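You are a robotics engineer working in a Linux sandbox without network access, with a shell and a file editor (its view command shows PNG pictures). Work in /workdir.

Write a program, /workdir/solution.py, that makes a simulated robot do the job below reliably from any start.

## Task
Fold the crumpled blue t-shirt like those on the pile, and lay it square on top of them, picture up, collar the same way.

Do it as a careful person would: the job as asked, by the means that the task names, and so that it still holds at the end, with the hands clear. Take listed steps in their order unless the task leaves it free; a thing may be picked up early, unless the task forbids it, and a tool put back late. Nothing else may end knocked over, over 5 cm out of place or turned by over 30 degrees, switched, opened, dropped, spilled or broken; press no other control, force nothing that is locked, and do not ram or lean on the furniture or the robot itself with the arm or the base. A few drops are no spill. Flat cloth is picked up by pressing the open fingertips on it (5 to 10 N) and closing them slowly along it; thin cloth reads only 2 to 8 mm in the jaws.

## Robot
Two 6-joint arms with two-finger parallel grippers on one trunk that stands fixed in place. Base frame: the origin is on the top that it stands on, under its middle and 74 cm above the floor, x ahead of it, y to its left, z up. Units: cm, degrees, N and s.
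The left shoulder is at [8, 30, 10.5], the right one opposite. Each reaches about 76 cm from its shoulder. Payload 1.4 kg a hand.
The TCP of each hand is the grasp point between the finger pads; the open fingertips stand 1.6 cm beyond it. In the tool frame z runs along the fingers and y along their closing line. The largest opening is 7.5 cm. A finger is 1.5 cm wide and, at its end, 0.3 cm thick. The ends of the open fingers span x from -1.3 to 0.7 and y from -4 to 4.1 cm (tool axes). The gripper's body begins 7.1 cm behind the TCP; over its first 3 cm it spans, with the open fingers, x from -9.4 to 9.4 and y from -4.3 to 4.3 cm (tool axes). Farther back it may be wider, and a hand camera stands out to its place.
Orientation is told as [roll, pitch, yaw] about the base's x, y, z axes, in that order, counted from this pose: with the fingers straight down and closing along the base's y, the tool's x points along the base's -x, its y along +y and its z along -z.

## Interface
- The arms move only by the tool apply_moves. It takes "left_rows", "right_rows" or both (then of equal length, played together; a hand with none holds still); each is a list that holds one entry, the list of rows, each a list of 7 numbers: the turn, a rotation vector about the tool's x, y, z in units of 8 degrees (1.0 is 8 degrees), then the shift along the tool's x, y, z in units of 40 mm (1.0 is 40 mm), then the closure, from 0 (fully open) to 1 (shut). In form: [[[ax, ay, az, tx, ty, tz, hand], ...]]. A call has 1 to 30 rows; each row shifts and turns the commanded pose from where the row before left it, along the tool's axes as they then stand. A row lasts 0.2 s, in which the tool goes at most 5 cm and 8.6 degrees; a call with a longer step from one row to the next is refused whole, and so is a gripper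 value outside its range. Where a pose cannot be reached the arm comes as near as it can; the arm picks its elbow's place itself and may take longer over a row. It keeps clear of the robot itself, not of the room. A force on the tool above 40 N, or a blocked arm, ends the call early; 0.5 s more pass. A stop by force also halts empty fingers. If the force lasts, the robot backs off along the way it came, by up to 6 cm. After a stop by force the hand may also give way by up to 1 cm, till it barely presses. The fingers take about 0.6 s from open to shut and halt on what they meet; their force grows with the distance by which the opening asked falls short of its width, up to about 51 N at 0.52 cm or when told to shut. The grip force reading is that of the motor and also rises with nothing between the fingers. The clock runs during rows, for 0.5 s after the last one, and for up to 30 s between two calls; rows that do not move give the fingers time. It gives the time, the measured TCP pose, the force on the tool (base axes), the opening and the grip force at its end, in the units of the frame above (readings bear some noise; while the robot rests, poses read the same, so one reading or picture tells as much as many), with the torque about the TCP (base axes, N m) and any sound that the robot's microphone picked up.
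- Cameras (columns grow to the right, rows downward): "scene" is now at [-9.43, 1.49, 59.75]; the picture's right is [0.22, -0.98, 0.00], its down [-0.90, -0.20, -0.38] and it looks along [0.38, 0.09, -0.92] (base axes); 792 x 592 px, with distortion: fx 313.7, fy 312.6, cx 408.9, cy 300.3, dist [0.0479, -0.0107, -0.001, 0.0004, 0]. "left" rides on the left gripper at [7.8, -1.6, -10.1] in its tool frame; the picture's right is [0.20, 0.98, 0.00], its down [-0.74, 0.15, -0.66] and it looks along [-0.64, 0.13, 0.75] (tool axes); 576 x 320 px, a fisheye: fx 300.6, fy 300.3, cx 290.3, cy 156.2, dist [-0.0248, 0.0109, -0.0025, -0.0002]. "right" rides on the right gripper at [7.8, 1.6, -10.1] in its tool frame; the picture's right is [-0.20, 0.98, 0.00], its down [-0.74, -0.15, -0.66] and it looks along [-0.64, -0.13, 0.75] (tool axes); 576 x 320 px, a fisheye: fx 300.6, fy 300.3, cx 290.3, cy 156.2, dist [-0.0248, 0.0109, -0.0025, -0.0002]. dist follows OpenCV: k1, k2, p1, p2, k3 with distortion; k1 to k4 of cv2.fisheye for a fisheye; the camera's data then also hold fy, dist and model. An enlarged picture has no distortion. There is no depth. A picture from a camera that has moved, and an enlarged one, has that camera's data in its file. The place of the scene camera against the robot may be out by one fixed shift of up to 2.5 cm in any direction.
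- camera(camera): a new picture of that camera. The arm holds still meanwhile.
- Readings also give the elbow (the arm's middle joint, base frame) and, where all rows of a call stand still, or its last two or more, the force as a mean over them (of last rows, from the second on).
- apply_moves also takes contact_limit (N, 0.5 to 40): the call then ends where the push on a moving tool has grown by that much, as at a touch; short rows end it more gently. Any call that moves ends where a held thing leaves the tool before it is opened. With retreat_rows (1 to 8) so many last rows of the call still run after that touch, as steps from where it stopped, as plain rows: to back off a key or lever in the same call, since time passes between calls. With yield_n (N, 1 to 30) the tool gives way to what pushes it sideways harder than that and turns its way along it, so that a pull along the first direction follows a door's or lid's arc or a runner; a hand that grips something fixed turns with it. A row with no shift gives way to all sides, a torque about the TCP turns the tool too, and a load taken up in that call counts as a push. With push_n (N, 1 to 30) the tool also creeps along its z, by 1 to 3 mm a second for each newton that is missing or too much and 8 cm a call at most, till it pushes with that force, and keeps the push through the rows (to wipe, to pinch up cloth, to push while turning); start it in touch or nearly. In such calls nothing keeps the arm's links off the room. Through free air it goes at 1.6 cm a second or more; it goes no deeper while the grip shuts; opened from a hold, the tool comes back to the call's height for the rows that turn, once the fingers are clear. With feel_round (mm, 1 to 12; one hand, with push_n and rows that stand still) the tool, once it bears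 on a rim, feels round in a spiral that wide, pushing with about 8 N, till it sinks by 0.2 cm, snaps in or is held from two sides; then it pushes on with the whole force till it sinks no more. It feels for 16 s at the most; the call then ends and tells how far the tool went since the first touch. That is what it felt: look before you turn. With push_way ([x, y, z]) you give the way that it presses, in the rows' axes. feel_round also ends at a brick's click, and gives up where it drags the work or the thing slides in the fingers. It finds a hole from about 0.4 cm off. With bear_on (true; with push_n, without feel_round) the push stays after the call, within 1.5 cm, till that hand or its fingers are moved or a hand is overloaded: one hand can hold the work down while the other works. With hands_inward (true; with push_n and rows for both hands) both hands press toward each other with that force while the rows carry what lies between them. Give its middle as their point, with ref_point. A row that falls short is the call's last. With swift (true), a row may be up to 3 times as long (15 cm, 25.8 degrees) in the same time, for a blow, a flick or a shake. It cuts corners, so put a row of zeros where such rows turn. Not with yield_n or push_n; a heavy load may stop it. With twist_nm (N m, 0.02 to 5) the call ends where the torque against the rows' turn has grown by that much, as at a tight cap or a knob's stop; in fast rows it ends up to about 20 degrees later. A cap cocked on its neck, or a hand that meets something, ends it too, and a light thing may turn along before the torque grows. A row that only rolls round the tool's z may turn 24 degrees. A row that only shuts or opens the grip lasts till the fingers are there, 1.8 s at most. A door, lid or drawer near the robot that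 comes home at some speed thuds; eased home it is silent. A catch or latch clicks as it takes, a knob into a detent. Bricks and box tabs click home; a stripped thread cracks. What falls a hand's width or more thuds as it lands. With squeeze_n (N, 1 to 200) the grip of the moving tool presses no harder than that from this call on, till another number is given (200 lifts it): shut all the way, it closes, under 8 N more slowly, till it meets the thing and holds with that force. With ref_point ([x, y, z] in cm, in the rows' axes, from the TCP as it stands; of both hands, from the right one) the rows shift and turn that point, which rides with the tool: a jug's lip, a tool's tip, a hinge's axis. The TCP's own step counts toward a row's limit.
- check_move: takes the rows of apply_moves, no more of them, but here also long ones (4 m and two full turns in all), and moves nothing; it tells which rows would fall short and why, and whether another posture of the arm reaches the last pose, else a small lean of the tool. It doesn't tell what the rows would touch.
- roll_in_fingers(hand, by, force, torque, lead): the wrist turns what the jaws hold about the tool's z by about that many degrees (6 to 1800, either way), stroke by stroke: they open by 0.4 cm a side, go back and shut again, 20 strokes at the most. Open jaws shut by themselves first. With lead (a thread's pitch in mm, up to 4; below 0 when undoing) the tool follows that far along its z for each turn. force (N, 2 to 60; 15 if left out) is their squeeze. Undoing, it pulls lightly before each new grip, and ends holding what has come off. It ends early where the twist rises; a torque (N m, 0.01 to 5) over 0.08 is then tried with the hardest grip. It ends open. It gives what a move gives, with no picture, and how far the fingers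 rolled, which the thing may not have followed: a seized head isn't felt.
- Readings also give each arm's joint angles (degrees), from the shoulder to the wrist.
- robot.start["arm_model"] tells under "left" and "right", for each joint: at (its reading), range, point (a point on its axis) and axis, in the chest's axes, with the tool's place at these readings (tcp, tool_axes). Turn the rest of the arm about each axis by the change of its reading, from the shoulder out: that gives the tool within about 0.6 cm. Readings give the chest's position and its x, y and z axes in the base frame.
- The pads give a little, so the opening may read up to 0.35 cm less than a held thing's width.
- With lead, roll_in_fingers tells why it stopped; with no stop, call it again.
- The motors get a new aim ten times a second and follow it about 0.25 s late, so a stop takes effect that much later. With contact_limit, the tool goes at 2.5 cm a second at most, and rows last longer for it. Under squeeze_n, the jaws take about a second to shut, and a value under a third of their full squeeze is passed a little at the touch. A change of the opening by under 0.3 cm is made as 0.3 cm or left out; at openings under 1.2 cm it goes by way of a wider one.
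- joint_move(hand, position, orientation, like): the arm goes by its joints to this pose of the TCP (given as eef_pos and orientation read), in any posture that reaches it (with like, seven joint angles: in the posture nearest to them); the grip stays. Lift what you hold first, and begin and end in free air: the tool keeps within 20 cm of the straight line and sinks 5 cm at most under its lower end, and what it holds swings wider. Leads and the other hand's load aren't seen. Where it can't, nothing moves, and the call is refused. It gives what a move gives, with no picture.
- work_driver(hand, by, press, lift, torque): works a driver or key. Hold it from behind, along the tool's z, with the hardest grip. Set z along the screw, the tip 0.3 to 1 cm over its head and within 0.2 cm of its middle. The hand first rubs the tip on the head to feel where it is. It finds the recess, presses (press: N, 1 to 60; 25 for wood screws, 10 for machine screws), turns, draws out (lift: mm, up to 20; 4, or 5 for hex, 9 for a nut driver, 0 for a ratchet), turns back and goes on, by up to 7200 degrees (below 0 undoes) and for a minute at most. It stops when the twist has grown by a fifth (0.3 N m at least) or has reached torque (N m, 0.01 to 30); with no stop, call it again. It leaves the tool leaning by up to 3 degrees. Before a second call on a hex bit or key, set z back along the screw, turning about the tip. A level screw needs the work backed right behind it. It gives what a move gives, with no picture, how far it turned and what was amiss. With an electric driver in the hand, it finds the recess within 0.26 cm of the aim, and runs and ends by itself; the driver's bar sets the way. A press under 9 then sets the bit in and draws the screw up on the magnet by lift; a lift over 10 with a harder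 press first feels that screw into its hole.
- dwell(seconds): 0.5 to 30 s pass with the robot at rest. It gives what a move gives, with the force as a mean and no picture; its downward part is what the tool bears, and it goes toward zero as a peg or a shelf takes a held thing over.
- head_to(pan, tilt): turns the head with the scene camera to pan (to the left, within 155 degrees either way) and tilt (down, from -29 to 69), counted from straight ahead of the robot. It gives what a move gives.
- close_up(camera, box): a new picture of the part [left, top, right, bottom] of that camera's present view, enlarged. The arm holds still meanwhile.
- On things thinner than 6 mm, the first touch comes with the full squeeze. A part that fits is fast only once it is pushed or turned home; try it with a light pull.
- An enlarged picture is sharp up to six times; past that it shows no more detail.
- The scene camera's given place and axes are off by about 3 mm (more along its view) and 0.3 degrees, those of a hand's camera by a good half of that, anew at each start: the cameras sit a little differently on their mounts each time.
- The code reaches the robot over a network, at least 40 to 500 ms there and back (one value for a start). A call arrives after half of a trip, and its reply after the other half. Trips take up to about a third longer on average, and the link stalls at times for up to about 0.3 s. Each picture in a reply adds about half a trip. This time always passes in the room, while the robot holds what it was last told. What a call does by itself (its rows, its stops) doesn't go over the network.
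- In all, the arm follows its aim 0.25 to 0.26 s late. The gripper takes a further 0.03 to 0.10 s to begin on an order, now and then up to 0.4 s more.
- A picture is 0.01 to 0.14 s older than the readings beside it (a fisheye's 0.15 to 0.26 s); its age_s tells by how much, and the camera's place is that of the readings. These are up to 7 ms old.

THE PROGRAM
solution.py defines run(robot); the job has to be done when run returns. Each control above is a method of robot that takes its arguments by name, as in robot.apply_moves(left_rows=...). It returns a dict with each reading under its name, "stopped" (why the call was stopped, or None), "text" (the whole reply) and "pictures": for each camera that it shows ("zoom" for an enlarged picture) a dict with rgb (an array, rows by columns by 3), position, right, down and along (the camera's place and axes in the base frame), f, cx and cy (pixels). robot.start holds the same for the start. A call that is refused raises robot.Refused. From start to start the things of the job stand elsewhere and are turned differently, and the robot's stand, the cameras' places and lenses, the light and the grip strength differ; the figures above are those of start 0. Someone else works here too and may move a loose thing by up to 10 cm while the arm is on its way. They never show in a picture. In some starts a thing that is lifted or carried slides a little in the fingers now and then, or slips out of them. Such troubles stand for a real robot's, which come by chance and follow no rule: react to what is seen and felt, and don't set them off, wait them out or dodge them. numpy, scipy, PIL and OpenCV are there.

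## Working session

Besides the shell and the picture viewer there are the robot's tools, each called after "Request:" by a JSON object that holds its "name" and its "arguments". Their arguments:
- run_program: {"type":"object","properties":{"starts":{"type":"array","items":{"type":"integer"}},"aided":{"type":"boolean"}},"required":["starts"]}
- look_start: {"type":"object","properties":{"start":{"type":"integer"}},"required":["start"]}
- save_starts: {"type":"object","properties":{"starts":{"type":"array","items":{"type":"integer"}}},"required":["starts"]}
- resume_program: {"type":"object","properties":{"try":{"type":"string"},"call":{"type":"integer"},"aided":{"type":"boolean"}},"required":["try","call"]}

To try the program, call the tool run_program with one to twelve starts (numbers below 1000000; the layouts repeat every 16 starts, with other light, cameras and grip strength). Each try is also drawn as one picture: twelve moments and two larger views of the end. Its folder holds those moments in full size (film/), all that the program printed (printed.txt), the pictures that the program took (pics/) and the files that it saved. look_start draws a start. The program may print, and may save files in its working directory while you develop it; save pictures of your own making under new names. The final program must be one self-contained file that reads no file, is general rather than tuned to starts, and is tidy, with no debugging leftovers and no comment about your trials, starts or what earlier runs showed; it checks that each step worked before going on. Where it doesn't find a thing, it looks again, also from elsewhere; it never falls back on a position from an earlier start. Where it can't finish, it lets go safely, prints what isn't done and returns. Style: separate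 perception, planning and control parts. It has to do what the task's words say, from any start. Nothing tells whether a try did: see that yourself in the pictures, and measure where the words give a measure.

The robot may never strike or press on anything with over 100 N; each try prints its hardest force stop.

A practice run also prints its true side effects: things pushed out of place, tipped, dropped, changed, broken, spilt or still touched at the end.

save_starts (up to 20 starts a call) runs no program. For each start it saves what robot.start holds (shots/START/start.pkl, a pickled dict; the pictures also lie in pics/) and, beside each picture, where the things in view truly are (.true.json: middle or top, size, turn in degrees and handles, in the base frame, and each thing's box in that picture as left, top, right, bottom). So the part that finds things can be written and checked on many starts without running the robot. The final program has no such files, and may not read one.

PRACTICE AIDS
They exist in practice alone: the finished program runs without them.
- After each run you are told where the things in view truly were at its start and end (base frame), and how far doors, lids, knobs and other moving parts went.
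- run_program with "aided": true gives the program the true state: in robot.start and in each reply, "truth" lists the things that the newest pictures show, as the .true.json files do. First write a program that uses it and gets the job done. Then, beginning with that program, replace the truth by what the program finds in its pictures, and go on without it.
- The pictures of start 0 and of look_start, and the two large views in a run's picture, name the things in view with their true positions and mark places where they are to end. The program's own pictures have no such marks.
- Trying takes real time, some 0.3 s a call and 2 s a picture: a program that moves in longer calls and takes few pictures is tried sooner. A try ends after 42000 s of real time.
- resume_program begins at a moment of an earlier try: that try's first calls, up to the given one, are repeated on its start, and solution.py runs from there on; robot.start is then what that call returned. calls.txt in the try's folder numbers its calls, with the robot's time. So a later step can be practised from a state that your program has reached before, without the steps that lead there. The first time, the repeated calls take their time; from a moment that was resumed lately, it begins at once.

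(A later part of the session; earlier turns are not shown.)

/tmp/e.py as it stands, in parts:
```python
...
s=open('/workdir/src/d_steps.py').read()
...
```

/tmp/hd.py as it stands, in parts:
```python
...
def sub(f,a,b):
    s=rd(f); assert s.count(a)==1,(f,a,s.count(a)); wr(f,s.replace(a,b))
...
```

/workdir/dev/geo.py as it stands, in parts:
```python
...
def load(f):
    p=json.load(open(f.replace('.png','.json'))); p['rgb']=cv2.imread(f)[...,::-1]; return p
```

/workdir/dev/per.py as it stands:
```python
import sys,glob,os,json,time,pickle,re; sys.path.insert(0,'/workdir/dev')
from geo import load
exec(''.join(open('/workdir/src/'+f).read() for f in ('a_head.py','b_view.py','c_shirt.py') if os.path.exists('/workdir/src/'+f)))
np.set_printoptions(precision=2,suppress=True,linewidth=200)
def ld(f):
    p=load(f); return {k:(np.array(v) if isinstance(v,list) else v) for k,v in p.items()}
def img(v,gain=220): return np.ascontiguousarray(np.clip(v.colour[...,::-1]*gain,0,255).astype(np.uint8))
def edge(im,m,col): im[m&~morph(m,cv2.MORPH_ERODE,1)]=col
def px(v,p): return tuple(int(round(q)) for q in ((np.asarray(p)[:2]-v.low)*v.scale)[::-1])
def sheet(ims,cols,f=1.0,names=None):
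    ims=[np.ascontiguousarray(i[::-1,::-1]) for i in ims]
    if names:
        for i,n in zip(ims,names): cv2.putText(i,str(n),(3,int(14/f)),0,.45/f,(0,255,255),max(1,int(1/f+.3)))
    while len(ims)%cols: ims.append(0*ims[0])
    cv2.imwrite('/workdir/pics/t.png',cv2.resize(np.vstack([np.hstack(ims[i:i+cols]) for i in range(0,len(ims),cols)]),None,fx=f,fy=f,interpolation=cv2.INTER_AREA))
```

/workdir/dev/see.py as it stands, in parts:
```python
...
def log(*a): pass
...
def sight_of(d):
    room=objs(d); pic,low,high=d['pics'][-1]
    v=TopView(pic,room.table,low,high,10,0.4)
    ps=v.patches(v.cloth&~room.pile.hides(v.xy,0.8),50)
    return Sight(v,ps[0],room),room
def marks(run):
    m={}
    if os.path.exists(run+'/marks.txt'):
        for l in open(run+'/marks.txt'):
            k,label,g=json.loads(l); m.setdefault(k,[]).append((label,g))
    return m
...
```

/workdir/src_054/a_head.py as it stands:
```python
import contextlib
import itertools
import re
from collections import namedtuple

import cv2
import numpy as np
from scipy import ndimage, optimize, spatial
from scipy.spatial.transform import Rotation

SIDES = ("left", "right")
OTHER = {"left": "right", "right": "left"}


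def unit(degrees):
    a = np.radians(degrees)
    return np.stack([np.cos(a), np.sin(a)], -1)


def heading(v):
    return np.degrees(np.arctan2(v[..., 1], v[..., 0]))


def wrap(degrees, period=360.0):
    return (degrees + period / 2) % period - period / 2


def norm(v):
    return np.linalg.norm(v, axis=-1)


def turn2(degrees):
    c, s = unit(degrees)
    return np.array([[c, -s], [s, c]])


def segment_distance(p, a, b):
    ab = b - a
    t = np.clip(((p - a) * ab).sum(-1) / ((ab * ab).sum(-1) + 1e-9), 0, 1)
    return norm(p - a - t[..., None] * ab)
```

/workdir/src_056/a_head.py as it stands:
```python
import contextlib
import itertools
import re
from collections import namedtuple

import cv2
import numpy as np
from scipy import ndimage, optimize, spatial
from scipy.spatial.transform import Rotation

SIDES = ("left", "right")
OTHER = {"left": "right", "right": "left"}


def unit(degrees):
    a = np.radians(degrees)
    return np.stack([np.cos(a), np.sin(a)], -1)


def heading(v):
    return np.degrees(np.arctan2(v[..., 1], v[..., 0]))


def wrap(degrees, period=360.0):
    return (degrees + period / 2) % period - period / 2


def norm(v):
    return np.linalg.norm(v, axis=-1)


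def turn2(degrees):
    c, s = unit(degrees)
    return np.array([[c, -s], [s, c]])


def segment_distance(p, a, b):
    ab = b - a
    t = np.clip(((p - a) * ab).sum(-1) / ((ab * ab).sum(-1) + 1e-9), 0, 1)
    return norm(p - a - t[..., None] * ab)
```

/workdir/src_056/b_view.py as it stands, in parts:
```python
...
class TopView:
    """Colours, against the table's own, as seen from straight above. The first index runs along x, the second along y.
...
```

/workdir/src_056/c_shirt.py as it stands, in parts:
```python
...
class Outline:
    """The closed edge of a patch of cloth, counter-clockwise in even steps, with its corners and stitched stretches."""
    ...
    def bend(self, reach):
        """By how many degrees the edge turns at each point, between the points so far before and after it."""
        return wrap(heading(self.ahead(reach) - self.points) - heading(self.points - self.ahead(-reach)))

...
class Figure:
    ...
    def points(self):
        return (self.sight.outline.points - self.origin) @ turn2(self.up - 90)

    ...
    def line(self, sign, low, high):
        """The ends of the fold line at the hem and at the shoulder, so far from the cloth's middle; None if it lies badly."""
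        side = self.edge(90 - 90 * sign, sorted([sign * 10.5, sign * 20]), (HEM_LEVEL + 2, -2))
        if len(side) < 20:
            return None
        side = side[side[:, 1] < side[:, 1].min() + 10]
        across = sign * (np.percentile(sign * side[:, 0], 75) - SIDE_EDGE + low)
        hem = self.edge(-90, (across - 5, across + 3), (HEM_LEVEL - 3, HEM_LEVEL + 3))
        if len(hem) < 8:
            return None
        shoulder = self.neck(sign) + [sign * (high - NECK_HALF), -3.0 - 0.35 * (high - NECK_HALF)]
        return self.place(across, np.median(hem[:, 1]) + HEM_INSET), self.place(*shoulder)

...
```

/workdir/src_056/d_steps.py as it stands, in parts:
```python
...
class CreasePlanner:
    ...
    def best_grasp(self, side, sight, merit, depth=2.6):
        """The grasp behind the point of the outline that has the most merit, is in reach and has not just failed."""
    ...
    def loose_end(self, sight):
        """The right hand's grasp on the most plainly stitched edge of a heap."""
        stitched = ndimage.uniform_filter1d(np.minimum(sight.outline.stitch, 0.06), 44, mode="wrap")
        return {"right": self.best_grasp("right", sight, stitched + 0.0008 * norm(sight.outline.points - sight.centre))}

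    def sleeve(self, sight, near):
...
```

View /workdir/pics/t.png

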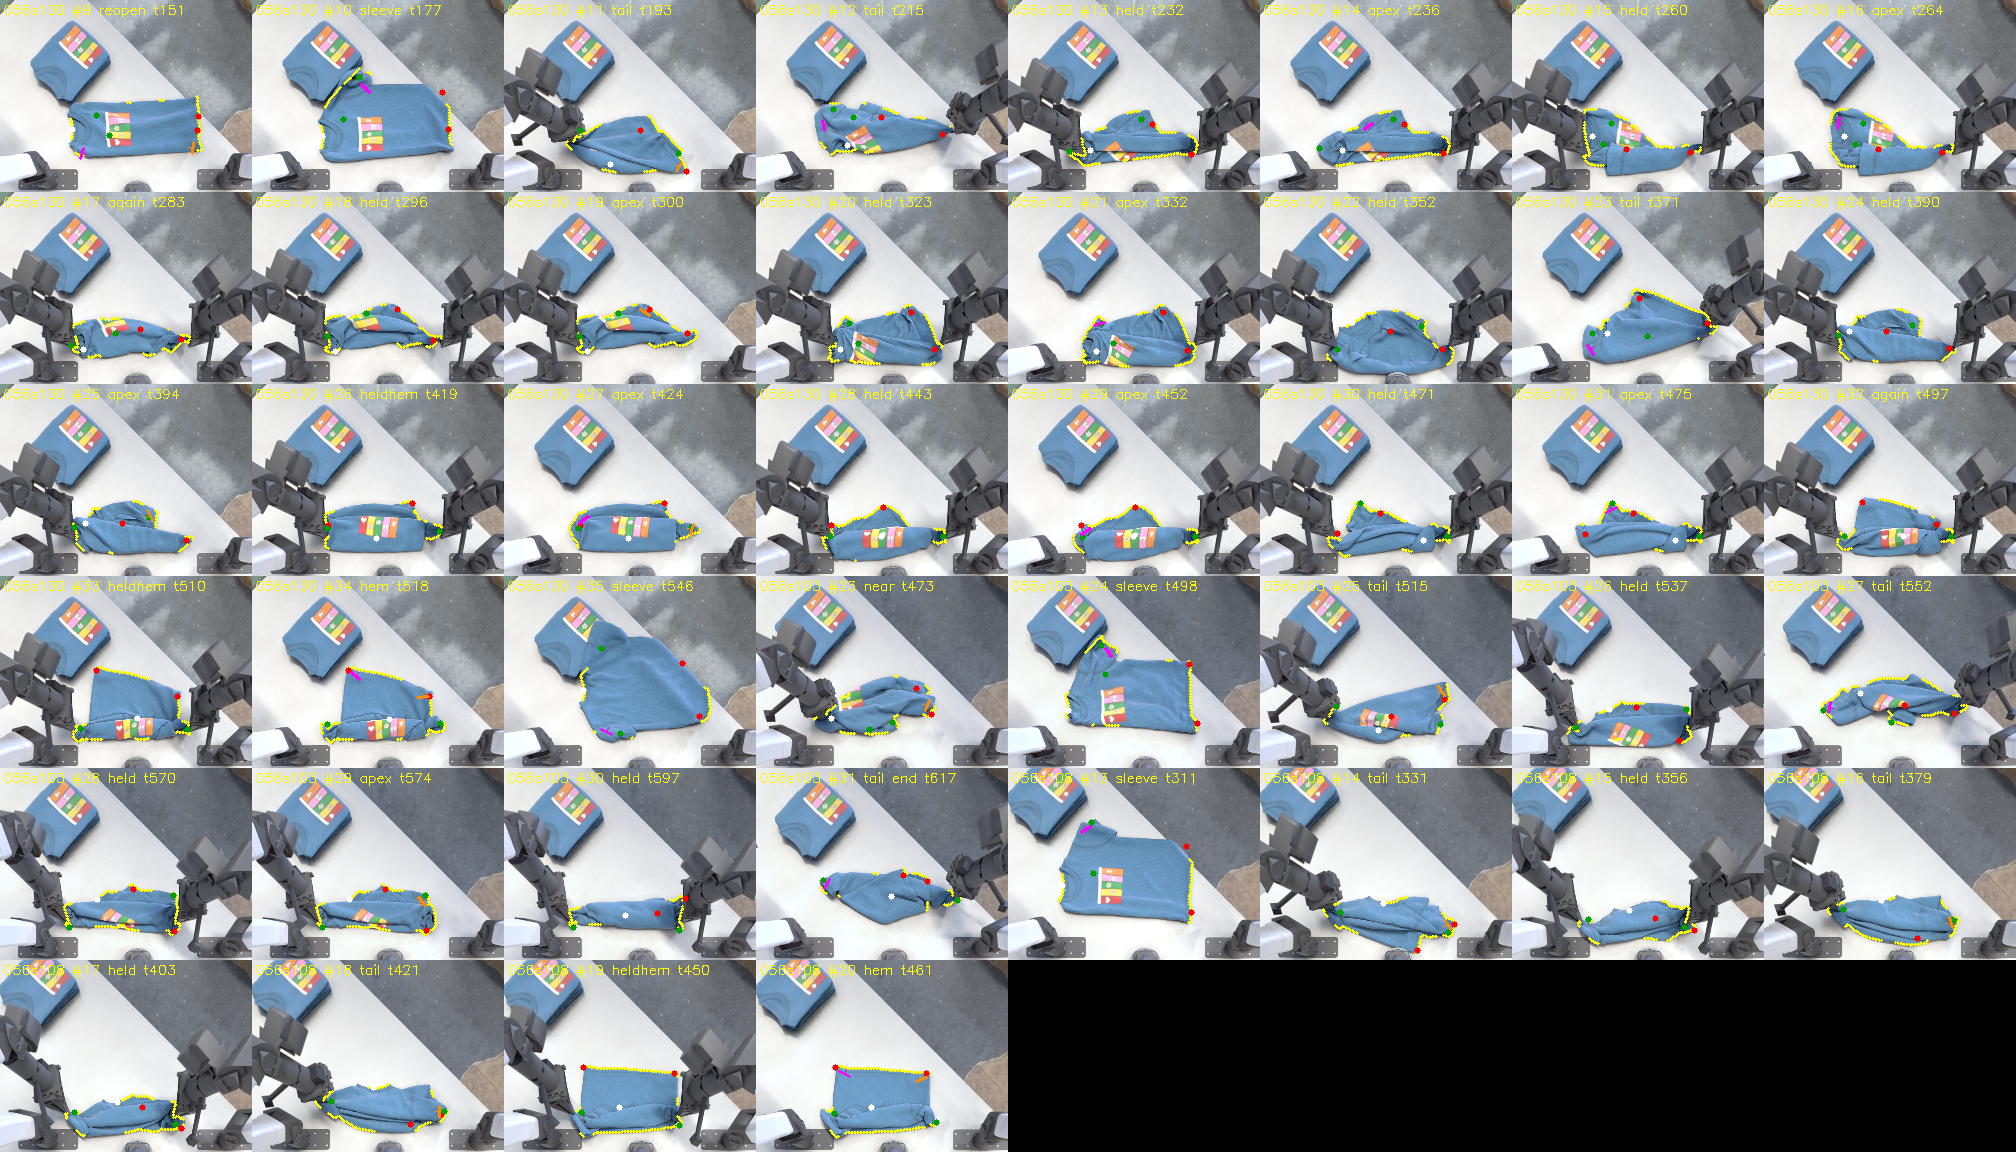

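```bash
cd /workdir && cat > /tmp/t14.py <<'E'
import sys
args=sys.argv[1:]; sys.argv=['x']
src=open('/workdir/dev/see.py').read().split("if __name__")[0]
exec(src)
ims=[];names=[]
for a in args:
    r,k=a.split(':'); k=int(k)
    run='/workdir/runs/'+r; d=pickle.load(open(f'{run}/look{k:02d}.pkl','rb')); s,room=sight_of(d); pic,lo,hi=d['pics'][-1]
    c0=s.centre.round()
    v=TopView(pic,room.table,c0-16,c0+16,12,0.4); im=img(v,300); im=np.ascontiguousarray((255*(im/255.)**0.7).astype(np.uint8))
    for p,st in zip(s.outline.points[::2],s.outline.stitch[::2]):
        if st>0.03: cv2.circle(im,px(v,p),1,(0,255,255),-1)
    for i,c in enumerate(d['truth']['own_corners']): cv2.circle(im,px(v,c),3,(0,0,255) if i<2 else (0,160,0),-1)
    for label,g in marks(run).get(k,[]):
        for side,(x,y,yaw,*_) in g.items():
            c=np.array([x,y]); u=unit(yaw+90)*1.75; cv2.line(im,px(v,c-u),px(v,c+u),(0,140,255),2)
    ims.append(im); names.append(a)
sheet(ims,5,1.0,names)
E
python3 /tmp/t14.py 056_start301:1 056_start301:2 056_start317:1 054_start45:1 054_start45:2 056_start108:1 056_start108:2 054_start92:1 056_start101:1 056_start106:1
```

```text
(no output)
```

View /workdir/pics/t.png

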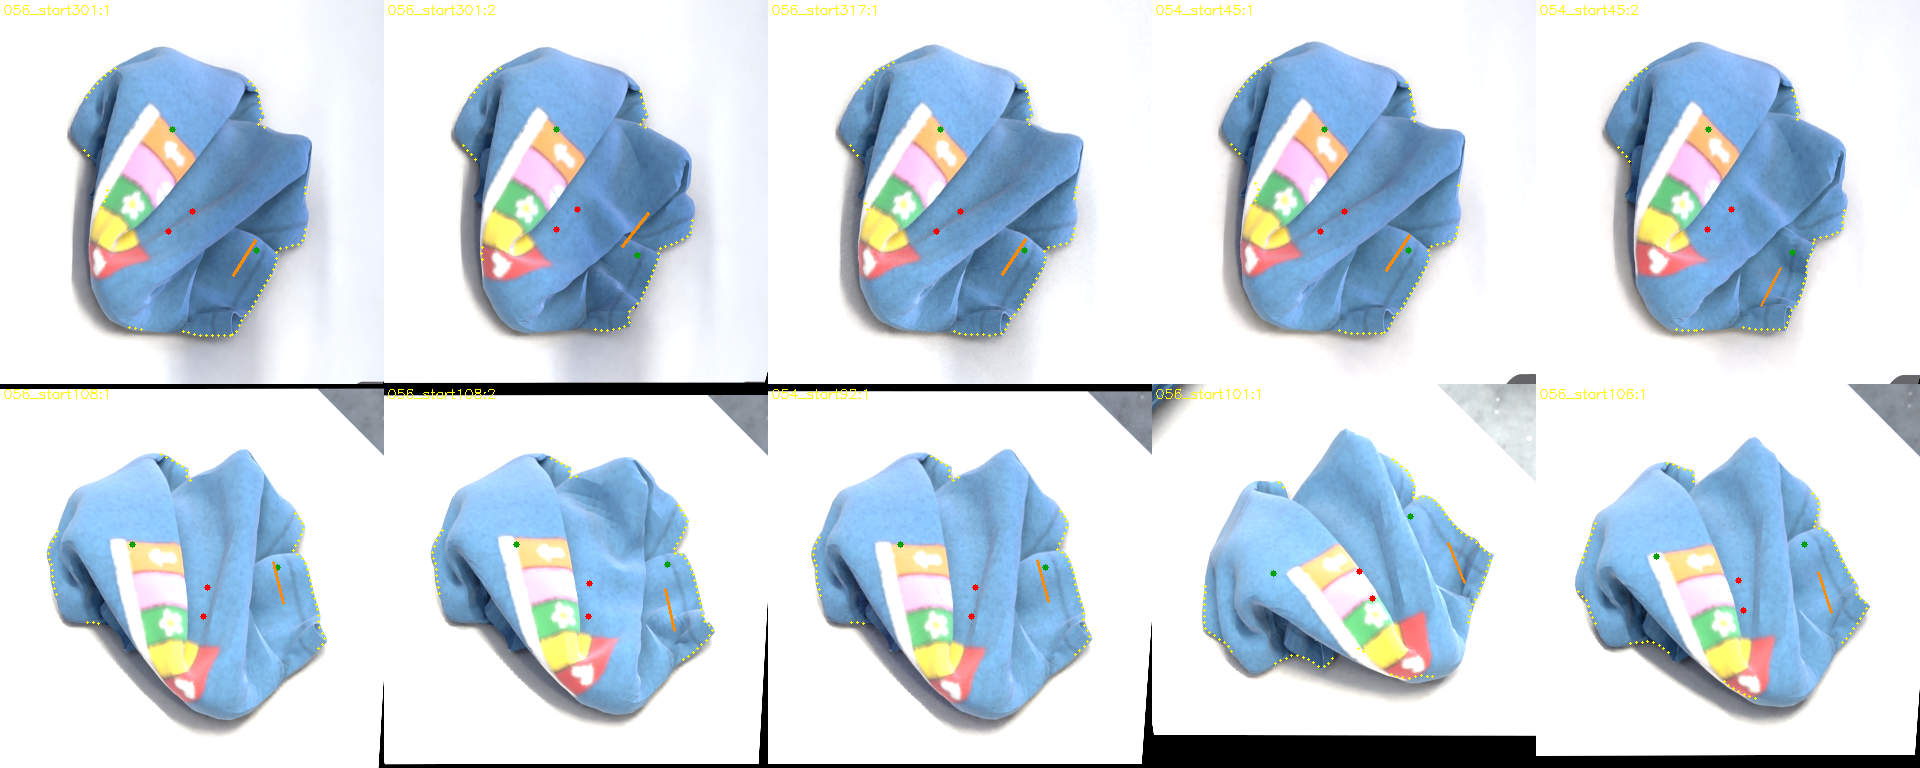

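```bash
cd /workdir && cat > /tmp/t15.py <<'E'
import sys
sys.argv=['x']
src=open('/workdir/dev/see.py').read().split("if __name__")[0]
exec(src)
exec(''.join(open('/workdir/src/'+f).read() for f in ('d_motion.py','d_steps.py','e_control.py')))
import glob
np.set_printoptions(precision=1,suppress=True)
out=[]
for run in sorted(glob.glob('/workdir/runs/04[0-9]*')+glob.glob('/workdir/runs/05[0-46]*')+glob.glob('/workdir/runs/039*')):
    m=marks(run)
    if 1 not in m or m[1][0][0]!='loose' or 'right' not in m[1][0][1]: continue
    d=pickle.load(open(f'{run}/look01.pkl','rb'))
    t=d.get('truth')
    if not t or t['lies_open']>0.25 or abs(t['own_corners'][3][2]-0.7)>0.05: continue
    try: s,room=sight_of(d)
    except Exception: continue
    S0,S1=np.array(t['own_corners'])[2:,:2]; R=turn2(heading(S1-S0))
    L=open(run+'/log.txt').read()
    w=re.search(r"\[pinch>press_and_close\].*\| r .* w([\d.]+)",L); tr=re.search(r"\n   trail ([\d.]+)",L)
    thick='too many' in L.split('== 2')[0]
    out.append((run.split('/')[-1],(np.array(m[1][0][1]['right'][:2])-S1)@R,w and w.group(1),None if thick or not tr else float(tr.group(1)),s.outline,s.free,s.centre,S1,R,s.view.xy[s.cloth][::3]))
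pickle.dump([(a,b,c,d,vars(o),f,ce,S1,R,xy) for a,b,c,d,o,f,ce,S1,R,xy in out],open('/tmp/heaps.pkl','wb'))
for r in sorted(out,key=lambda r:r[1][1]): print(r[0][:3]+r[0][9:],r[1],r[2],r[3] and round(r[3]),end=' | ')
E
python3 /tmp/t15.py
```

```text
03919 [ 2.1 -5.3] 0.22 41 | 04679 [ 2.6 -5.3] 0.24 41 | 04151 [ 2.1 -5.3] 0.26 42 | 04665 [ 2.2 -5.2] 0.28 42 | 05495 [ 2.6 -5.2] 0.25 42 | 03918 [ 2.2 -5.2] 0.29 39 | 04667 [ 2.2 -5.2] 0.26 40 | 04035 [ 2.1 -5.2] 0.22 41 | 03917 [ 2.4 -5.2] 0.29 42 | 05383 [ 2.  -5.1] 0.38 39 | 04033 [ 2.2 -5.1] 0.28 42 | 05498 [ 2.1 -5.1] 0.29 42 | 04669 [ 2.1 -5. ] 0.48 42 | 04668 [ 1.8 -5. ] 0.25 42 | 04037 [ 2. -5.] 0.3 42 | 056101 [ 2. -5.] 0.32 42 | 05499 [ 1.9 -5. ] 0.24 41 | 04149 [ 2.2 -5. ] 0.24 42 | 05382 [ 1.9 -5. ] 0.28 42 | 05497 [ 2.1 -5. ] 0.22 42 | 04034 [ 1.8 -4.9] 0.29 42 | 04039 [ 2.  -4.9] 0.26 41 | 05387 [ 2.1 -4.9] 0.24 41 | 05381 [ 2.2 -4.9] 0.23 41 | 04153 [ 2.  -4.9] 0.27 43 | 05385 [ 2.1 -4.9] 0.29 42 | 04666 [ 1.8 -4.9] 0.28 42 | 054105 [ 2.  -4.9] 0.31 42 | 04673 [ 2.2 -4.9] 0.29 40 | 04150 [ 1.9 -4.9] 0.28 42 | 04036 [ 1.8 -4.8] 0.26 41 | 03920 [ 1.8 -4.8] 0.28 42 | 054100 [ 1.8 -4.8] 0.28 42 | 056130 [ 1.9 -4.8] 0.26 43 | 05384 [ 1.8 -4.8] 0.27 43 | 04040 [ 1.8 -4.8] 0.37 43 | 056114 [ 1.8 -4.7] 0.26 43 | 04152 [ 1.7 -4.7] 0.27 40 | 04041 [ 1.9 -4.7] 0.26 42 | 03923 [ 2.  -4.7] 0.25 43 | 04157 [ 2.  -4.7] 0.26 43 | 056103 [ 2.  -4.7] 0.23 44 | 04043 [ 1.5 -4.7] 0.26 42 | 04672 [ 1.7 -4.7] 0.28 41 | 05389 [ 1.8 -4.7] 0.22 43 | 05386 [ 1.8 -4.6] 0.25 42 | 03925 [ 1.8 -4.6] 0.26 43 | 04156 [ 1.8 -4.6] 0.29 42 | 03922 [ 1.8 -4.6] 0.24 43 | 03924 [ 1.8 -4.6] 0.27 39 | 03916 [ 1.7 -4.5] 0.49 43 | 04148 [ 1.7 -4.5] 0.26 41 | 04154 [ 1.8 -4.5] 0.27 44 | 054112 [ 1.7 -4.5] 0.25 42 | 04032 [ 1.7 -4.5] 0.29 43 | 056112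 [ 1.7 -4.4] 0.25 42 | 05388 [ 1.7 -4.4] 0.29 42 | 04664 [ 1.7 -4.4] 0.25 41 | 05496 [ 1.6 -4.4] 0.23 42 | 04159 [ 1.6 -4.4] 0.24 42 | 03926 [ 1.3 -4.3] 0.29 42 | 05380 [ 1.6 -4.3] 0.38 44 | 05391 [ 1.5 -4.3] 0.29 42 | 04674 [ 1.3 -4.2] 0.23 43 | 04042 [ 1.4 -4.2] 0.23 43 | 056106 [ 1.4 -4.2] 0.41 43 | 05390 [ 1.3 -4.1] 0.24 42 | 05494 [ 1.3 -3.8] 0.28 44 | 04678 [ 1.  -3.5] 0.43 41 | 04158 [ 0.9 -3.4] 0.28 44 | 03928 [ 0.3 -1.6] 0.3 45 | 04161 [-0.  -1.4] 0.6 42 | 056108 [ 0.2 -1.3] 0.72 None | 03930 [ 0.1 -1.3] 0.54 44 | 056301 [-0.  -1.2] 0.69 None | 05492 [-0.1 -1.2] 0.65 None | 04676 [ 0.1 -1.2] 0.72 None | 04044 [ 0.2 -1.1] 0.67 None | 056317 [-0.1 -1. ] 0.39 33 | 05445 [-0.3 -0.8] 0.74 None | 
```

```bash
cd /workdir && cat > /tmp/t16.py <<'E'
import sys,pickle
exec(''.join(open('/workdir/src/'+f).read() for f in ('a_head.py','b_view.py','c_shirt.py')))
np.set_printoptions(precision=1,suppress=True)
H=pickle.load(open('/tmp/heaps.pkl','rb'))
def test(name,merit):
    P=[]
    for run,old,w,tr,o,free,centre,S1,R,xy in H:
        O=Outline.__new__(Outline); O.__dict__.update(o)
        m=np.where(free,merit(O,centre),-np.inf); i=m.argmax()
        near=xy[norm(xy-O.points[i])<4.1]; way=near.mean(0)-O.points[i]
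        p=(O.points[i]+2.6*way/norm(way)-S1)@R
        far=norm(O.points-O.points[i])>6
        P.append((*p,m[i]-m[far].max()))
    P=np.array(P); bad=norm(P[:,:2]-[1.9,-4.7])>1.6
    print(name,'mean',P[~bad,:2].mean(0),'sd',P[~bad,:2].std(0),'bad',bad.sum(),'lead %.4f %.4f'%tuple(np.percentile(P[:,2],[0,10])),[(H[k][0][:3]+H[k][0][9:],P[k,:2].round(1).tolist()) for k in np.nonzero(bad)[0]][:6])
def base(O,c,win=44): return ndimage.uniform_filter1d(np.minimum(O.stitch,0.06),win,mode='wrap')+0.0008*norm(O.points-c)
test('base',base)
for reach in (1.0,1.5,2.0):
  for n in (25,33,41):
    test(f'notch {reach} {n}',lambda O,c: base(O,c)-0.02*(ndimage.minimum_filter1d(O.bend(reach),n,mode='wrap')<-25))
for k in (0.00005,0.0001,0.0002):
  for reach in (4,6):
    test(f'bend {reach} {k}',lambda O,c: base(O,c)+k*np.minimum(O.bend(reach),60))
E
python3 /tmp/t16.py
```

```text
base mean [ 1.9 -4.7] sd [0.3 0.4] bad 11 lead 0.0022 0.0027 [('03928', [0.3, -1.6]), ('03930', [0.1, -1.3]), ('04044', [0.2, -1.2]), ('04158', [0.9, -3.4]), ('04161', [-0.0, -1.3]), ('04676', [0.1, -1.2])]
notch 1.0 25 mean [ 1.9 -4.8] sd [0.3 0.3] bad 23 lead 0.0024 0.0040 [('03916', [0.8, -3.0]), ('03926', [0.5, -2.6]), ('03928', [0.7, -2.6]), ('03930', [0.6, -2.6]), ('04032', [0.8, -2.9]), ('04042', [0.5, -2.4])]
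notch 1.0 33 mean [ 1.9 -4.8] sd [0.3 0.4] bad 19 lead 0.0004 0.0040 [('03916', [-16.4, -1.4]), ('03926', [-16.7, -1.5]), ('03928', [1.1, -3.3]), ('03930', [1.0, -3.3]), ('04032', [-15.9, -0.5]), ('04043', [-16.4, -1.3])]
notch 1.0 41 mean [ 1.8 -4.7] sd [0.3 0.4] bad 14 lead 0.0004 0.0041 [('03916', [-16.4, -1.4]), ('03926', [-16.7, -1.5]), ('04032', [-15.6, 0.0]), ('04043', [-16.4, -1.3]), ('04148', [-15.5, 0.0]), ('04158', [0.9, -3.4])]
notch 1.5 25 mean [ 1.8 -4.7] sd [0.3 0.4] bad 7 lead 0.0024 0.0044 [('03928', [0.7, -2.6]), ('03930', [0.7, -2.8]), ('04044', [0.7, -2.4]), ('04158', [0.9, -3.4]), ('04676', [0.6, -2.4]), ('05492', [0.4, -2.4])]
notch 1.5 33 mean [ 1.8 -4.7] sd [0.3 0.4] bad 5 lead 0.0024 0.0044 [('03928', [1.1, -3.3]), ('04044', [1.1, -3.2]), ('04158', [0.9, -3.4]), ('04676', [0.9, -3.2]), ('05492', [0.8, -3.2])]
notch 1.5 41 mean [ 1.8 -4.7] sd [0.3 0.4] bad 0 lead 0.0024 0.0044 []
notch 2.0 25 mean [ 1.8 -4.7] sd [0.3 0.4] bad 7 lead 0.0024 0.0044 [('03928', [0.7, -2.6]), ('03930', [0.7, -2.8]), ('04044', [0.8, -2.6]), ('04158', [0.9, -3.4]), ('04676', [0.7, -2.7]), ('05492', [0.4, -2.4])]
notch 2.0 33 mean [ 1.8 -4.6] sd [0.3 0.5] bad 3 lead 0.0024 0.0044 [('03928', [1.1, -3.3]), ('04158', [0.9, -3.4]), ('05492', [0.8, -3.2])]
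notch 2.0 41 mean [ 1.8 -4.7] sd [0.3 0.4] bad 0 lead 0.0024 0.0044 []
bend 4 5e-05 mean [ 1.9 -4.8] sd [0.3 0.4] bad 6 lead 0.0028 0.0040 [('03928', [0.7, -2.6]), ('03930', [0.2, -1.6]), ('04044', [0.3, -1.4]), ('04676', [0.2, -1.4]), ('05492', [0.0, -1.5]), ('056108', [0.2, -1.3])]
bend 6 5e-05 mean [ 1.9 -4.7] sd [0.3 0.4] bad 6 lead 0.0027 0.0045 [('03928', [0.8, -2.8]), ('03930', [0.1, -1.3]), ('04044', [0.2, -1.2]), ('04676', [0.1, -1.2]), ('05492', [-0.1, -1.2]), ('056108', [0.2, -1.3])]
bend 4 0.0001 mean [ 2.  -4.9] sd [0.3 0.3] bad 6 lead 0.0024 0.0041 [('03928', [0.7, -2.6]), ('03930', [0.7, -2.8]), ('04044', [0.4, -1.7]), ('04676', [0.3, -1.7]), ('05492', [0.0, -1.5]), ('056108', [0.3, -1.5])]
bend 6 0.0001 mean [ 1.9 -4.8] sd [0.4 0.4] bad 4 lead 0.0030 0.0047 [('04044', [0.2, -1.2]), ('04676', [0.1, -1.2]), ('05492', [-0.1, -1.2]), ('056108', [0.2, -1.3])]
bend 4 0.0002 mean [ 2.2 -5.1] sd [0.2 0.2] bad 6 lead 0.0033 0.0058 [('03928', [0.8, -2.8]), ('03930', [0.7, -2.8]), ('04044', [0.6, -2.2]), ('04676', [0.5, -2.2]), ('05492', [0.3, -2.2]), ('056108', [0.5, -1.8])]
bend 6 0.0002 mean [ 2.  -4.8] sd [0.4 0.4] bad 1 lead 0.0036 0.0051 [('056108', [0.2, -1.3])]
```

```bash
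cd /workdir && python3 - <<'E'
exec(open('/tmp/hd.py').read())
sub('d_steps.py','''        """The right hand's grasp on the most plainly stitched edge of a heap."""
        stitched = ndimage.uniform_filter1d(np.minimum(sight.outline.stitch, 0.06), 44, mode="wrap")
        return {"right": self.best_grasp("right", sight, stitched + 0.0008 * norm(sight.outline.points - sight.centre))}
''','''        """The right hand's grasp on the most plainly stitched edge of a heap, away from notches, where layers overlap."""
        stitched = ndimage.uniform_filter1d(np.minimum(sight.outline.stitch, 0.06), 44, mode="wrap")
        notched = ndimage.minimum_filter1d(sight.outline.bend(2.0), 41, mode="wrap") < -25
        return {"right": self.best_grasp("right", sight, stitched - 0.02 * notched + 0.0008 * norm(sight.outline.points - sight.centre))}
''')
sub('c_shirt.py',"(across - 5, across + 3)","(across - 8, across + 3)")
E
grep -B6 -A3 "STOP" runs/056_start106/log.txt | grep -v "^      H" | sed 's/PILE.*//' | cut -c1-330; echo; grep -B4 -A3 "STOP" runs/056_start301/log.txt | grep -v "^      H" | sed 's/PILE.*//' | cut -c1-330; grep -E "push|pile |handy" runs/056_start317/log.txt | grep -v "^\[" | cut -c1-100; ls runs/056_start317/film
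```

```text
   packet [-10.2  -6.5] [ 9.2 17.2] 2.257369364405136 22.673953409372075 90.75464605227985
== 12 packet {'left': (array([31.1, -0.9]), array([-89.2,  15. , -22. ])), 'right': (array([21.1, -1.1]), array([ 90.8,  10. , -28. ]))} t 231.6
[clamp>move] t=236.6 w=4561 | l [35.5 -0.6  4. ] e[0.4 0.3 0.8] a[-89  17 -20] F0.3 w6.88 | r [17.  -0.8  4.4] e[-0.1  0.4  0.7] a[ 89   9 -23] F1.2 w7.04  
[clamp>slide] t=238.0 w=4577 | l [35.5 -0.8  1.4] e[0.5 0.1 1.2] a[-89  17 -20] F6.8 w6.86 | r [17.2 -0.9  2.4] e[-0.   0.3  1.9] a[ 89   9 -23] F14.5 w7.02  
[clamp>slide] t=242.4 w=4715 STOP stopped in row 13 (left hand): the held thing left the tool; the commanded pose is now the measured one | l [31.6 -1.2  1.2] e[ 0.5 -0.2  1.8] a[-89  17 -20] F1.0 w0.79 | r [21.6 -0.4  1.9] e[0.5 0.6 1.2] a[ 89   9 -23] F1.8 w0.81  
   TEXT ['stopped in row 13 (left hand): the held thing left the tool; the commanded pose is now the measured one'] [42.6, 39.2, 0.0, 75.5, 65.9, 63.0, -42.8] [76.2, 9.8, 0.0, 119.0, 34.0, 112.0, -18.4]
[clamp>slide] t=243.4 w=4763 | l [31.6 -1.2  0.9] e[ 0.5 -0.2  1.3] a[-89  19 -20] F8.1 w0.79 | r [21.5 -0.4  1.7] e[0.3 0.7 0.9] a[ 89  11 -26] F7.2 w0.81  
--
   packet [-10.1  -6.1] [ 9.3 17.1] 1.673683631778598 22.34187092747989 85.8780500770375
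== 24 packet {'left': (array([31.8, -1.1]), array([-94.1,  15. , -22. ])), 'right': (array([21.8, -0.4]), array([ 85.9,  10. , -28. ]))} t 509.2
[clamp>move] t=514.4 w=9090 | l [36.1 -1.   3.7] e[0.  0.4 0.4] a[-94  18 -19] F-0.3 w6.89 | r [17.9  0.1  4.2] e[0.1 0.2 0.5] a[ 86  10 -28] F1.1 w6.93  
[clamp>slide] t=515.8 w=9110 | l [36.3 -1.3  1.3] e[0.3 0.1 1.2] a[-94  18 -19] F7.1 w6.89 | r [17.9  0.1  2.6] e[0.1 0.2 2. ] a[ 86  10 -28] F14.2 w6.89  
[clamp>slide] t=518.1 w=9158 STOP stopped in row 9 (right hand): the force on the tool passed its limit at 40 N (the readings are from after the stop); the commanded pose is now the measured one | l [34.7 -1.4  0.8] e[ 2.9 -0.3  1.4] a[-94  18 -19] F1.0 w4.43 | r [20.1  0.1  2.2] e[-1.7  0.5  1.5] a[ 86  10 -28] F0.3 w4.37  
   TEXT ['stops so far: 1, the hardest at 40 N', 'stopped in row 9 (right hand): the force on the tool passed its limit at 40 N (the readings are from after the stop); the commanded pose is now the measured one'] [42.1, 41.1, 0.0, 71.9, 64.9, 66.9, -49.2] [78.3, 10.8, 0.0, 116.2, 37.7, 111.6, -13.4]
[unclamp>move] t=521.2 w=9230 | l [38.1 -1.9  2.8] e[-0.4 -0.2  0.4] a[-94  19 -13] F-1.0 w5.35 | r [17.4 -0.1  4.1] e[-0.  -0.4 -0.8] a[ 86  11 -24] F-0.7 w6.28  

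   pile [59.4  8.5] 102.4783997115389 4.2 0.793101193687901
   push left [11.4  0. ] (-1+0j) 11 0.0 4.3
[slide_pile>move] t=651.2 w=9991 | l [56.1 23.3 -0.4] e[-0.1  0.2  0.3] a[-25  20 -30] F0.2 w0.0 | r [ 25.8 -30.   20.5] e[ 0.3 -0.   0. ] a[ 0 20  0] F-2.8 w4.12  
[slide_pile>move] t=653.6 w=9994 STOP stopped in row 9 (left hand): the force on the tool passed its limit at 40 N (the readings are from after the stop); the commanded pose is now the measured one | l [58.4 16.6  0.2] e[-1.1  8.1  1. ] a[-39  38 -30] F-0.2 w0.0 | r [ 25.9 -30.   20.5] e[ 0.4 -0.   0. ] a[ 0 20  0] F0.5 w4.12  
   TEXT ['stops so far: 1, the hardest at 40 N', 'stopped in row 9 (left hand): the force on the tool passed its limit at 40 N (the readings are from after the stop); the commanded pose is now the measured one'] [3.8, 61.0, 0.0, 43.0, 58.4, 53.8, -14.1] [-0.4, -21.1, 0.0, 99.1, 82.0, 89.5, -0.1]
[park>move] t=657.0 w=9996 | l [25.3 29.8 19.4] e[-0.2 -0.2 -1.1] a[ 0 20  0] F-1.8 w4.01 | r [ 25.9 -30.   20.5] e[ 0.4 -0.   0. ] a[ 0 20  0] F0.3 w4.12  
   pile [ 70.9 -15.4] 90.06080981154663 4.2 0.5300868902058758
   handy 140.19457465361072 97.92227847608883
   pile [ 70.9 -15.4] 89.97473235150063 4.2 0.5549967232852162
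   push right [-11.4  -3. ] (1+0j) 11 12.0 6.7
   pile [68.2 -5.9] 104.45119993626447 4.2 0.5156628518974795
   push right [-11.4  -3. ] (1+0j) 11 12.0 4.4
   pile [64.   3.1] 112.61242160713866 4.2 0.31756091885985743
   push right [-11.4  -3. ] (1+0j) 11 12.0 3.0
   pile [58.4 11.4] 122.85661765737731 4.2 0.30584471747909553
   push right [-11.4  -0. ] (1+0j) 6 0.0 1.8
   pile [55.9 15.7] 120.14442449630656 4.2 0.4827981400997049
   handy 0.00737066492686064 27.593879926704044
   pile [54.3 15.7] 127.96190987966514 8.4 1.922505064812872
   push left [11.4 -3. ] (-1+0j) 11 -12.0 5.3
   pile [58.8  7.8] 116.60378212581537 8.4 1.834070925198589
   push left [11.4 -3. ] (-1+0j) 11 -12.0 4.5
   pile [61.2 -0.9] 106.22371032641979 8.4 1.5352057854576606
   push left [11.4  0. ] (-1+0j) 11 0.0 3.9
   pile [ 64.1 -10.9] 113.89192565483329 8.4 2.2690089004967775
   push left [11.4 -6. ] (-1+0j) 6 -10.0 3.2
   pile [ 64.7 -14.3] 104.06742626253609 8.4 1.7996045191493875
   push right [6.  9.4] (-0-1j) 6 -12.0 1.9
   pile [ 66.6 -14.3] 89.92030882360243 8.4 0.6140470518839048
   push right [0.  9.4] (-0-1j) 3 0.0 1.9
   pile [ 67.1 -14.3] 89.87407806161585 8.4 1.2028475546472412
   push right [0.  9.4] (-0-1j) 3 0.0 1.7
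   pile [ 67.5 -14.3] 88.81882521041369 8.4 1.6653417385071128
   push right [3.  9.4] (-0-1j) 3 -3.0 1.6
   pile [ 67.7 -14.3] 87.35450511786092 8.4 1.79720821967158
   push right [3.  9.4] (-0-1j) 3 -3.0 1.7
   pile [ 70.3 -14.8] 85.41334060013041 6.300000000000001 1.8413286184712516
00_0s.png
01_26s.png
02_45s.png
03_71s.png
04_103s.png
05_152s.png
06_193s.png
07_275s.png
08_385s.png
09_471s.png
10_502s.png
11_535s.png
```

View /workdir/runs/056_start317/film.png

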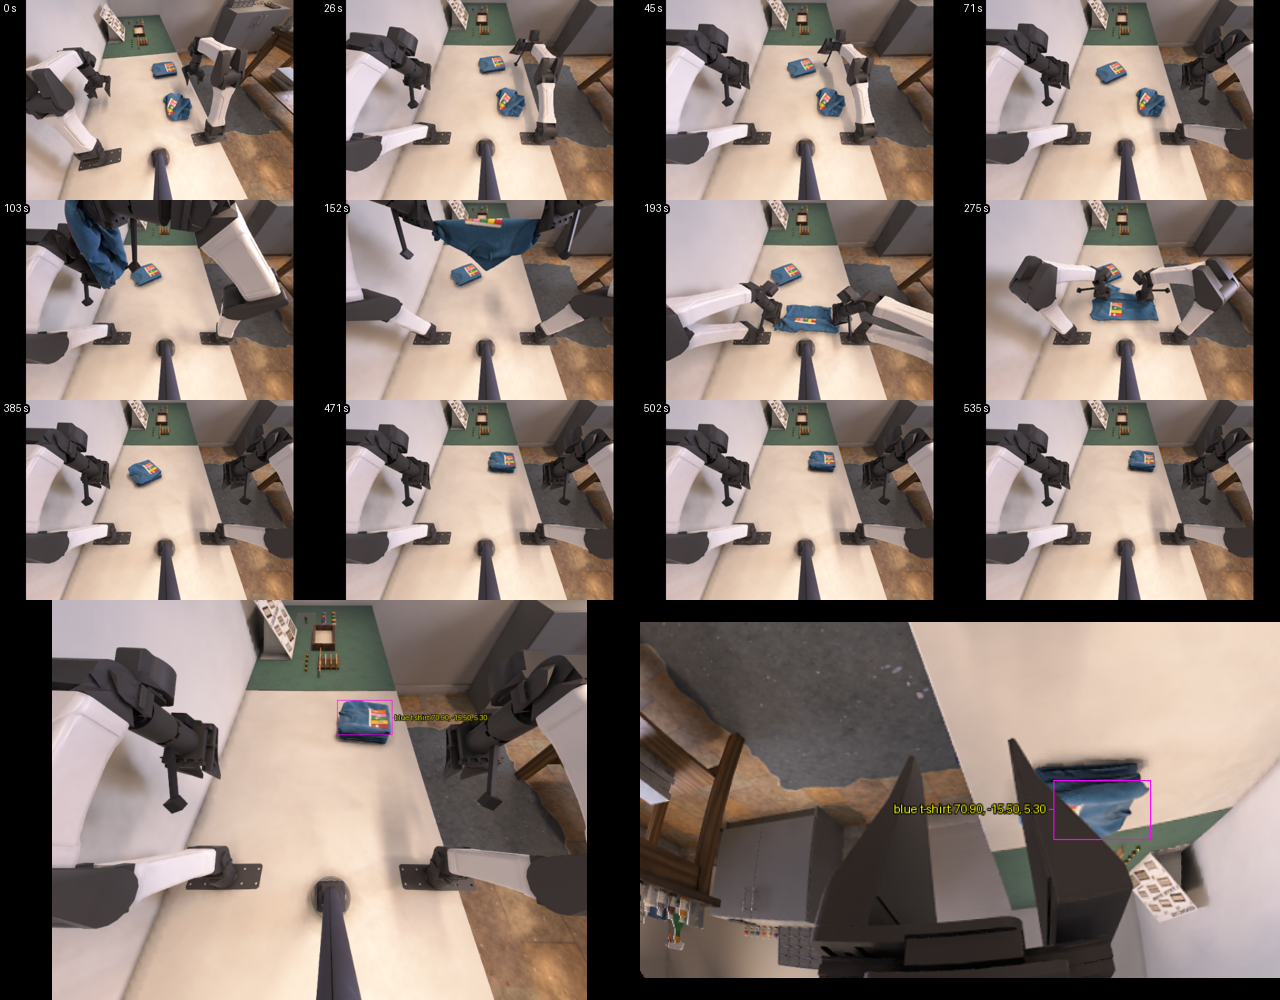

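```bash
cd /workdir && awk '/== 12 review/{f=1} f' runs/056_start317/log.txt | grep -E "^   pile|PILE|^      H" | sed -E 's/.*(t=[0-9.]+).*PILE/\1/; s/^      H.*top/ top/' | awk '/^   pile/{print p; print q; print} /^t=/{p=$0} /^ top/{q=$0}' | cut -c1-170; python3 - <<'E'
import sys
sys.argv=['x']
src=open('/workdir/dev/see.py').read().split("if __name__")[0]
exec(src)
import glob
from PIL import Image
fs=sorted(glob.glob('/workdir/runs/056_start317/pics/*zoom.png'))
print(fs[-3:])
im=Image.open(fs[-1]); print(im.size); im.save('/workdir/pics/t.png')
E
```

```text
t=384.0 [([55.4, 15.9, 3.1], 31.0), ([56.4, 16.0, 1.0], 29.0)]
 top 7.6 C[[58.3,29.3,5.3],[42.9,18.3,4.5],[55.2,2.9,5.1],[68.9,13.8,5.2]]
   pile [54.3 15.7] 127.96190987966514 8.4 1.922505064812872
t=401.1 []
 top 7.6 C[[65.9,20.3,5.3],[48.4,13.0,4.5],[57.0,-4.8,5.1],[72.7,2.8,5.1]]
   pile [58.8  7.8] 116.60378212581537 8.4 1.834070925198589
t=417.9 []
 top 7.6 C[[70.2,10.3,5.3],[51.8,5.9,4.5],[57.3,-13.1,5.0],[74.1,-8.2,5.1]]
   pile [61.2 -0.9] 106.22371032641979 8.4 1.5352057854576606
t=435.3 []
 top 7.6 C[[71.1,1.3,5.3],[53.6,-6.0,4.5],[62.2,-23.8,5.0],[78.0,-16.3,5.1]]
   pile [ 64.1 -10.9] 113.89192565483329 8.4 2.2690089004967775
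t=453.4 []
 top 7.6 C[[73.9,-3.4,5.3],[55.4,-7.5,4.4],[60.7,-26.6,5.0],[77.5,-22.0,5.1]]
   pile [ 64.7 -14.3] 104.06742626253609 8.4 1.7996045191493875
t=469.3 []
 top 7.6 C[[63.1,-3.0,5.3],[60.1,-24.8,5.0],[77.6,-25.2,5.1],[79.4,-6.4,5.2]]
   pile [ 66.6 -14.3] 89.92030882360243 8.4 0.6140470518839048
t=484.9 []
 top 7.6 C[[63.9,-2.9,5.2],[60.7,-24.8,5.0],[78.2,-25.4,5.1],[80.2,-6.6,5.2]]
   pile [ 67.1 -14.3] 89.87407806161585 8.4 1.2028475546472412
t=500.7 []
 top 7.6 C[[64.4,-2.9,5.2],[61.0,-24.8,5.0],[78.5,-25.4,5.1],[80.6,-6.7,5.2]]
   pile [ 67.5 -14.3] 88.81882521041369 8.4 1.6653417385071128
t=516.5 []
 top 7.6 C[[64.8,-2.9,5.2],[61.0,-24.7,5.0],[78.5,-25.6,5.1],[81.0,-6.9,5.2]]
   pile [ 67.7 -14.3] 87.35450511786092 8.4 1.79720821967158
t=532.3 []
 top 7.6 C[[65.3,-2.8,5.2],[61.1,-24.5,5.0],[78.5,-25.8,5.1],[81.3,-7.1,5.2]]
   pile [ 70.3 -14.8] 85.41334060013041 6.300000000000001 1.8413286184712516
['/workdir/runs/056_start317/pics/375_zoom.png', '/workdir/runs/056_start317/pics/386_zoom.png', '/workdir/runs/056_start317/pics/387_zoom.png']
(792, 588)
```

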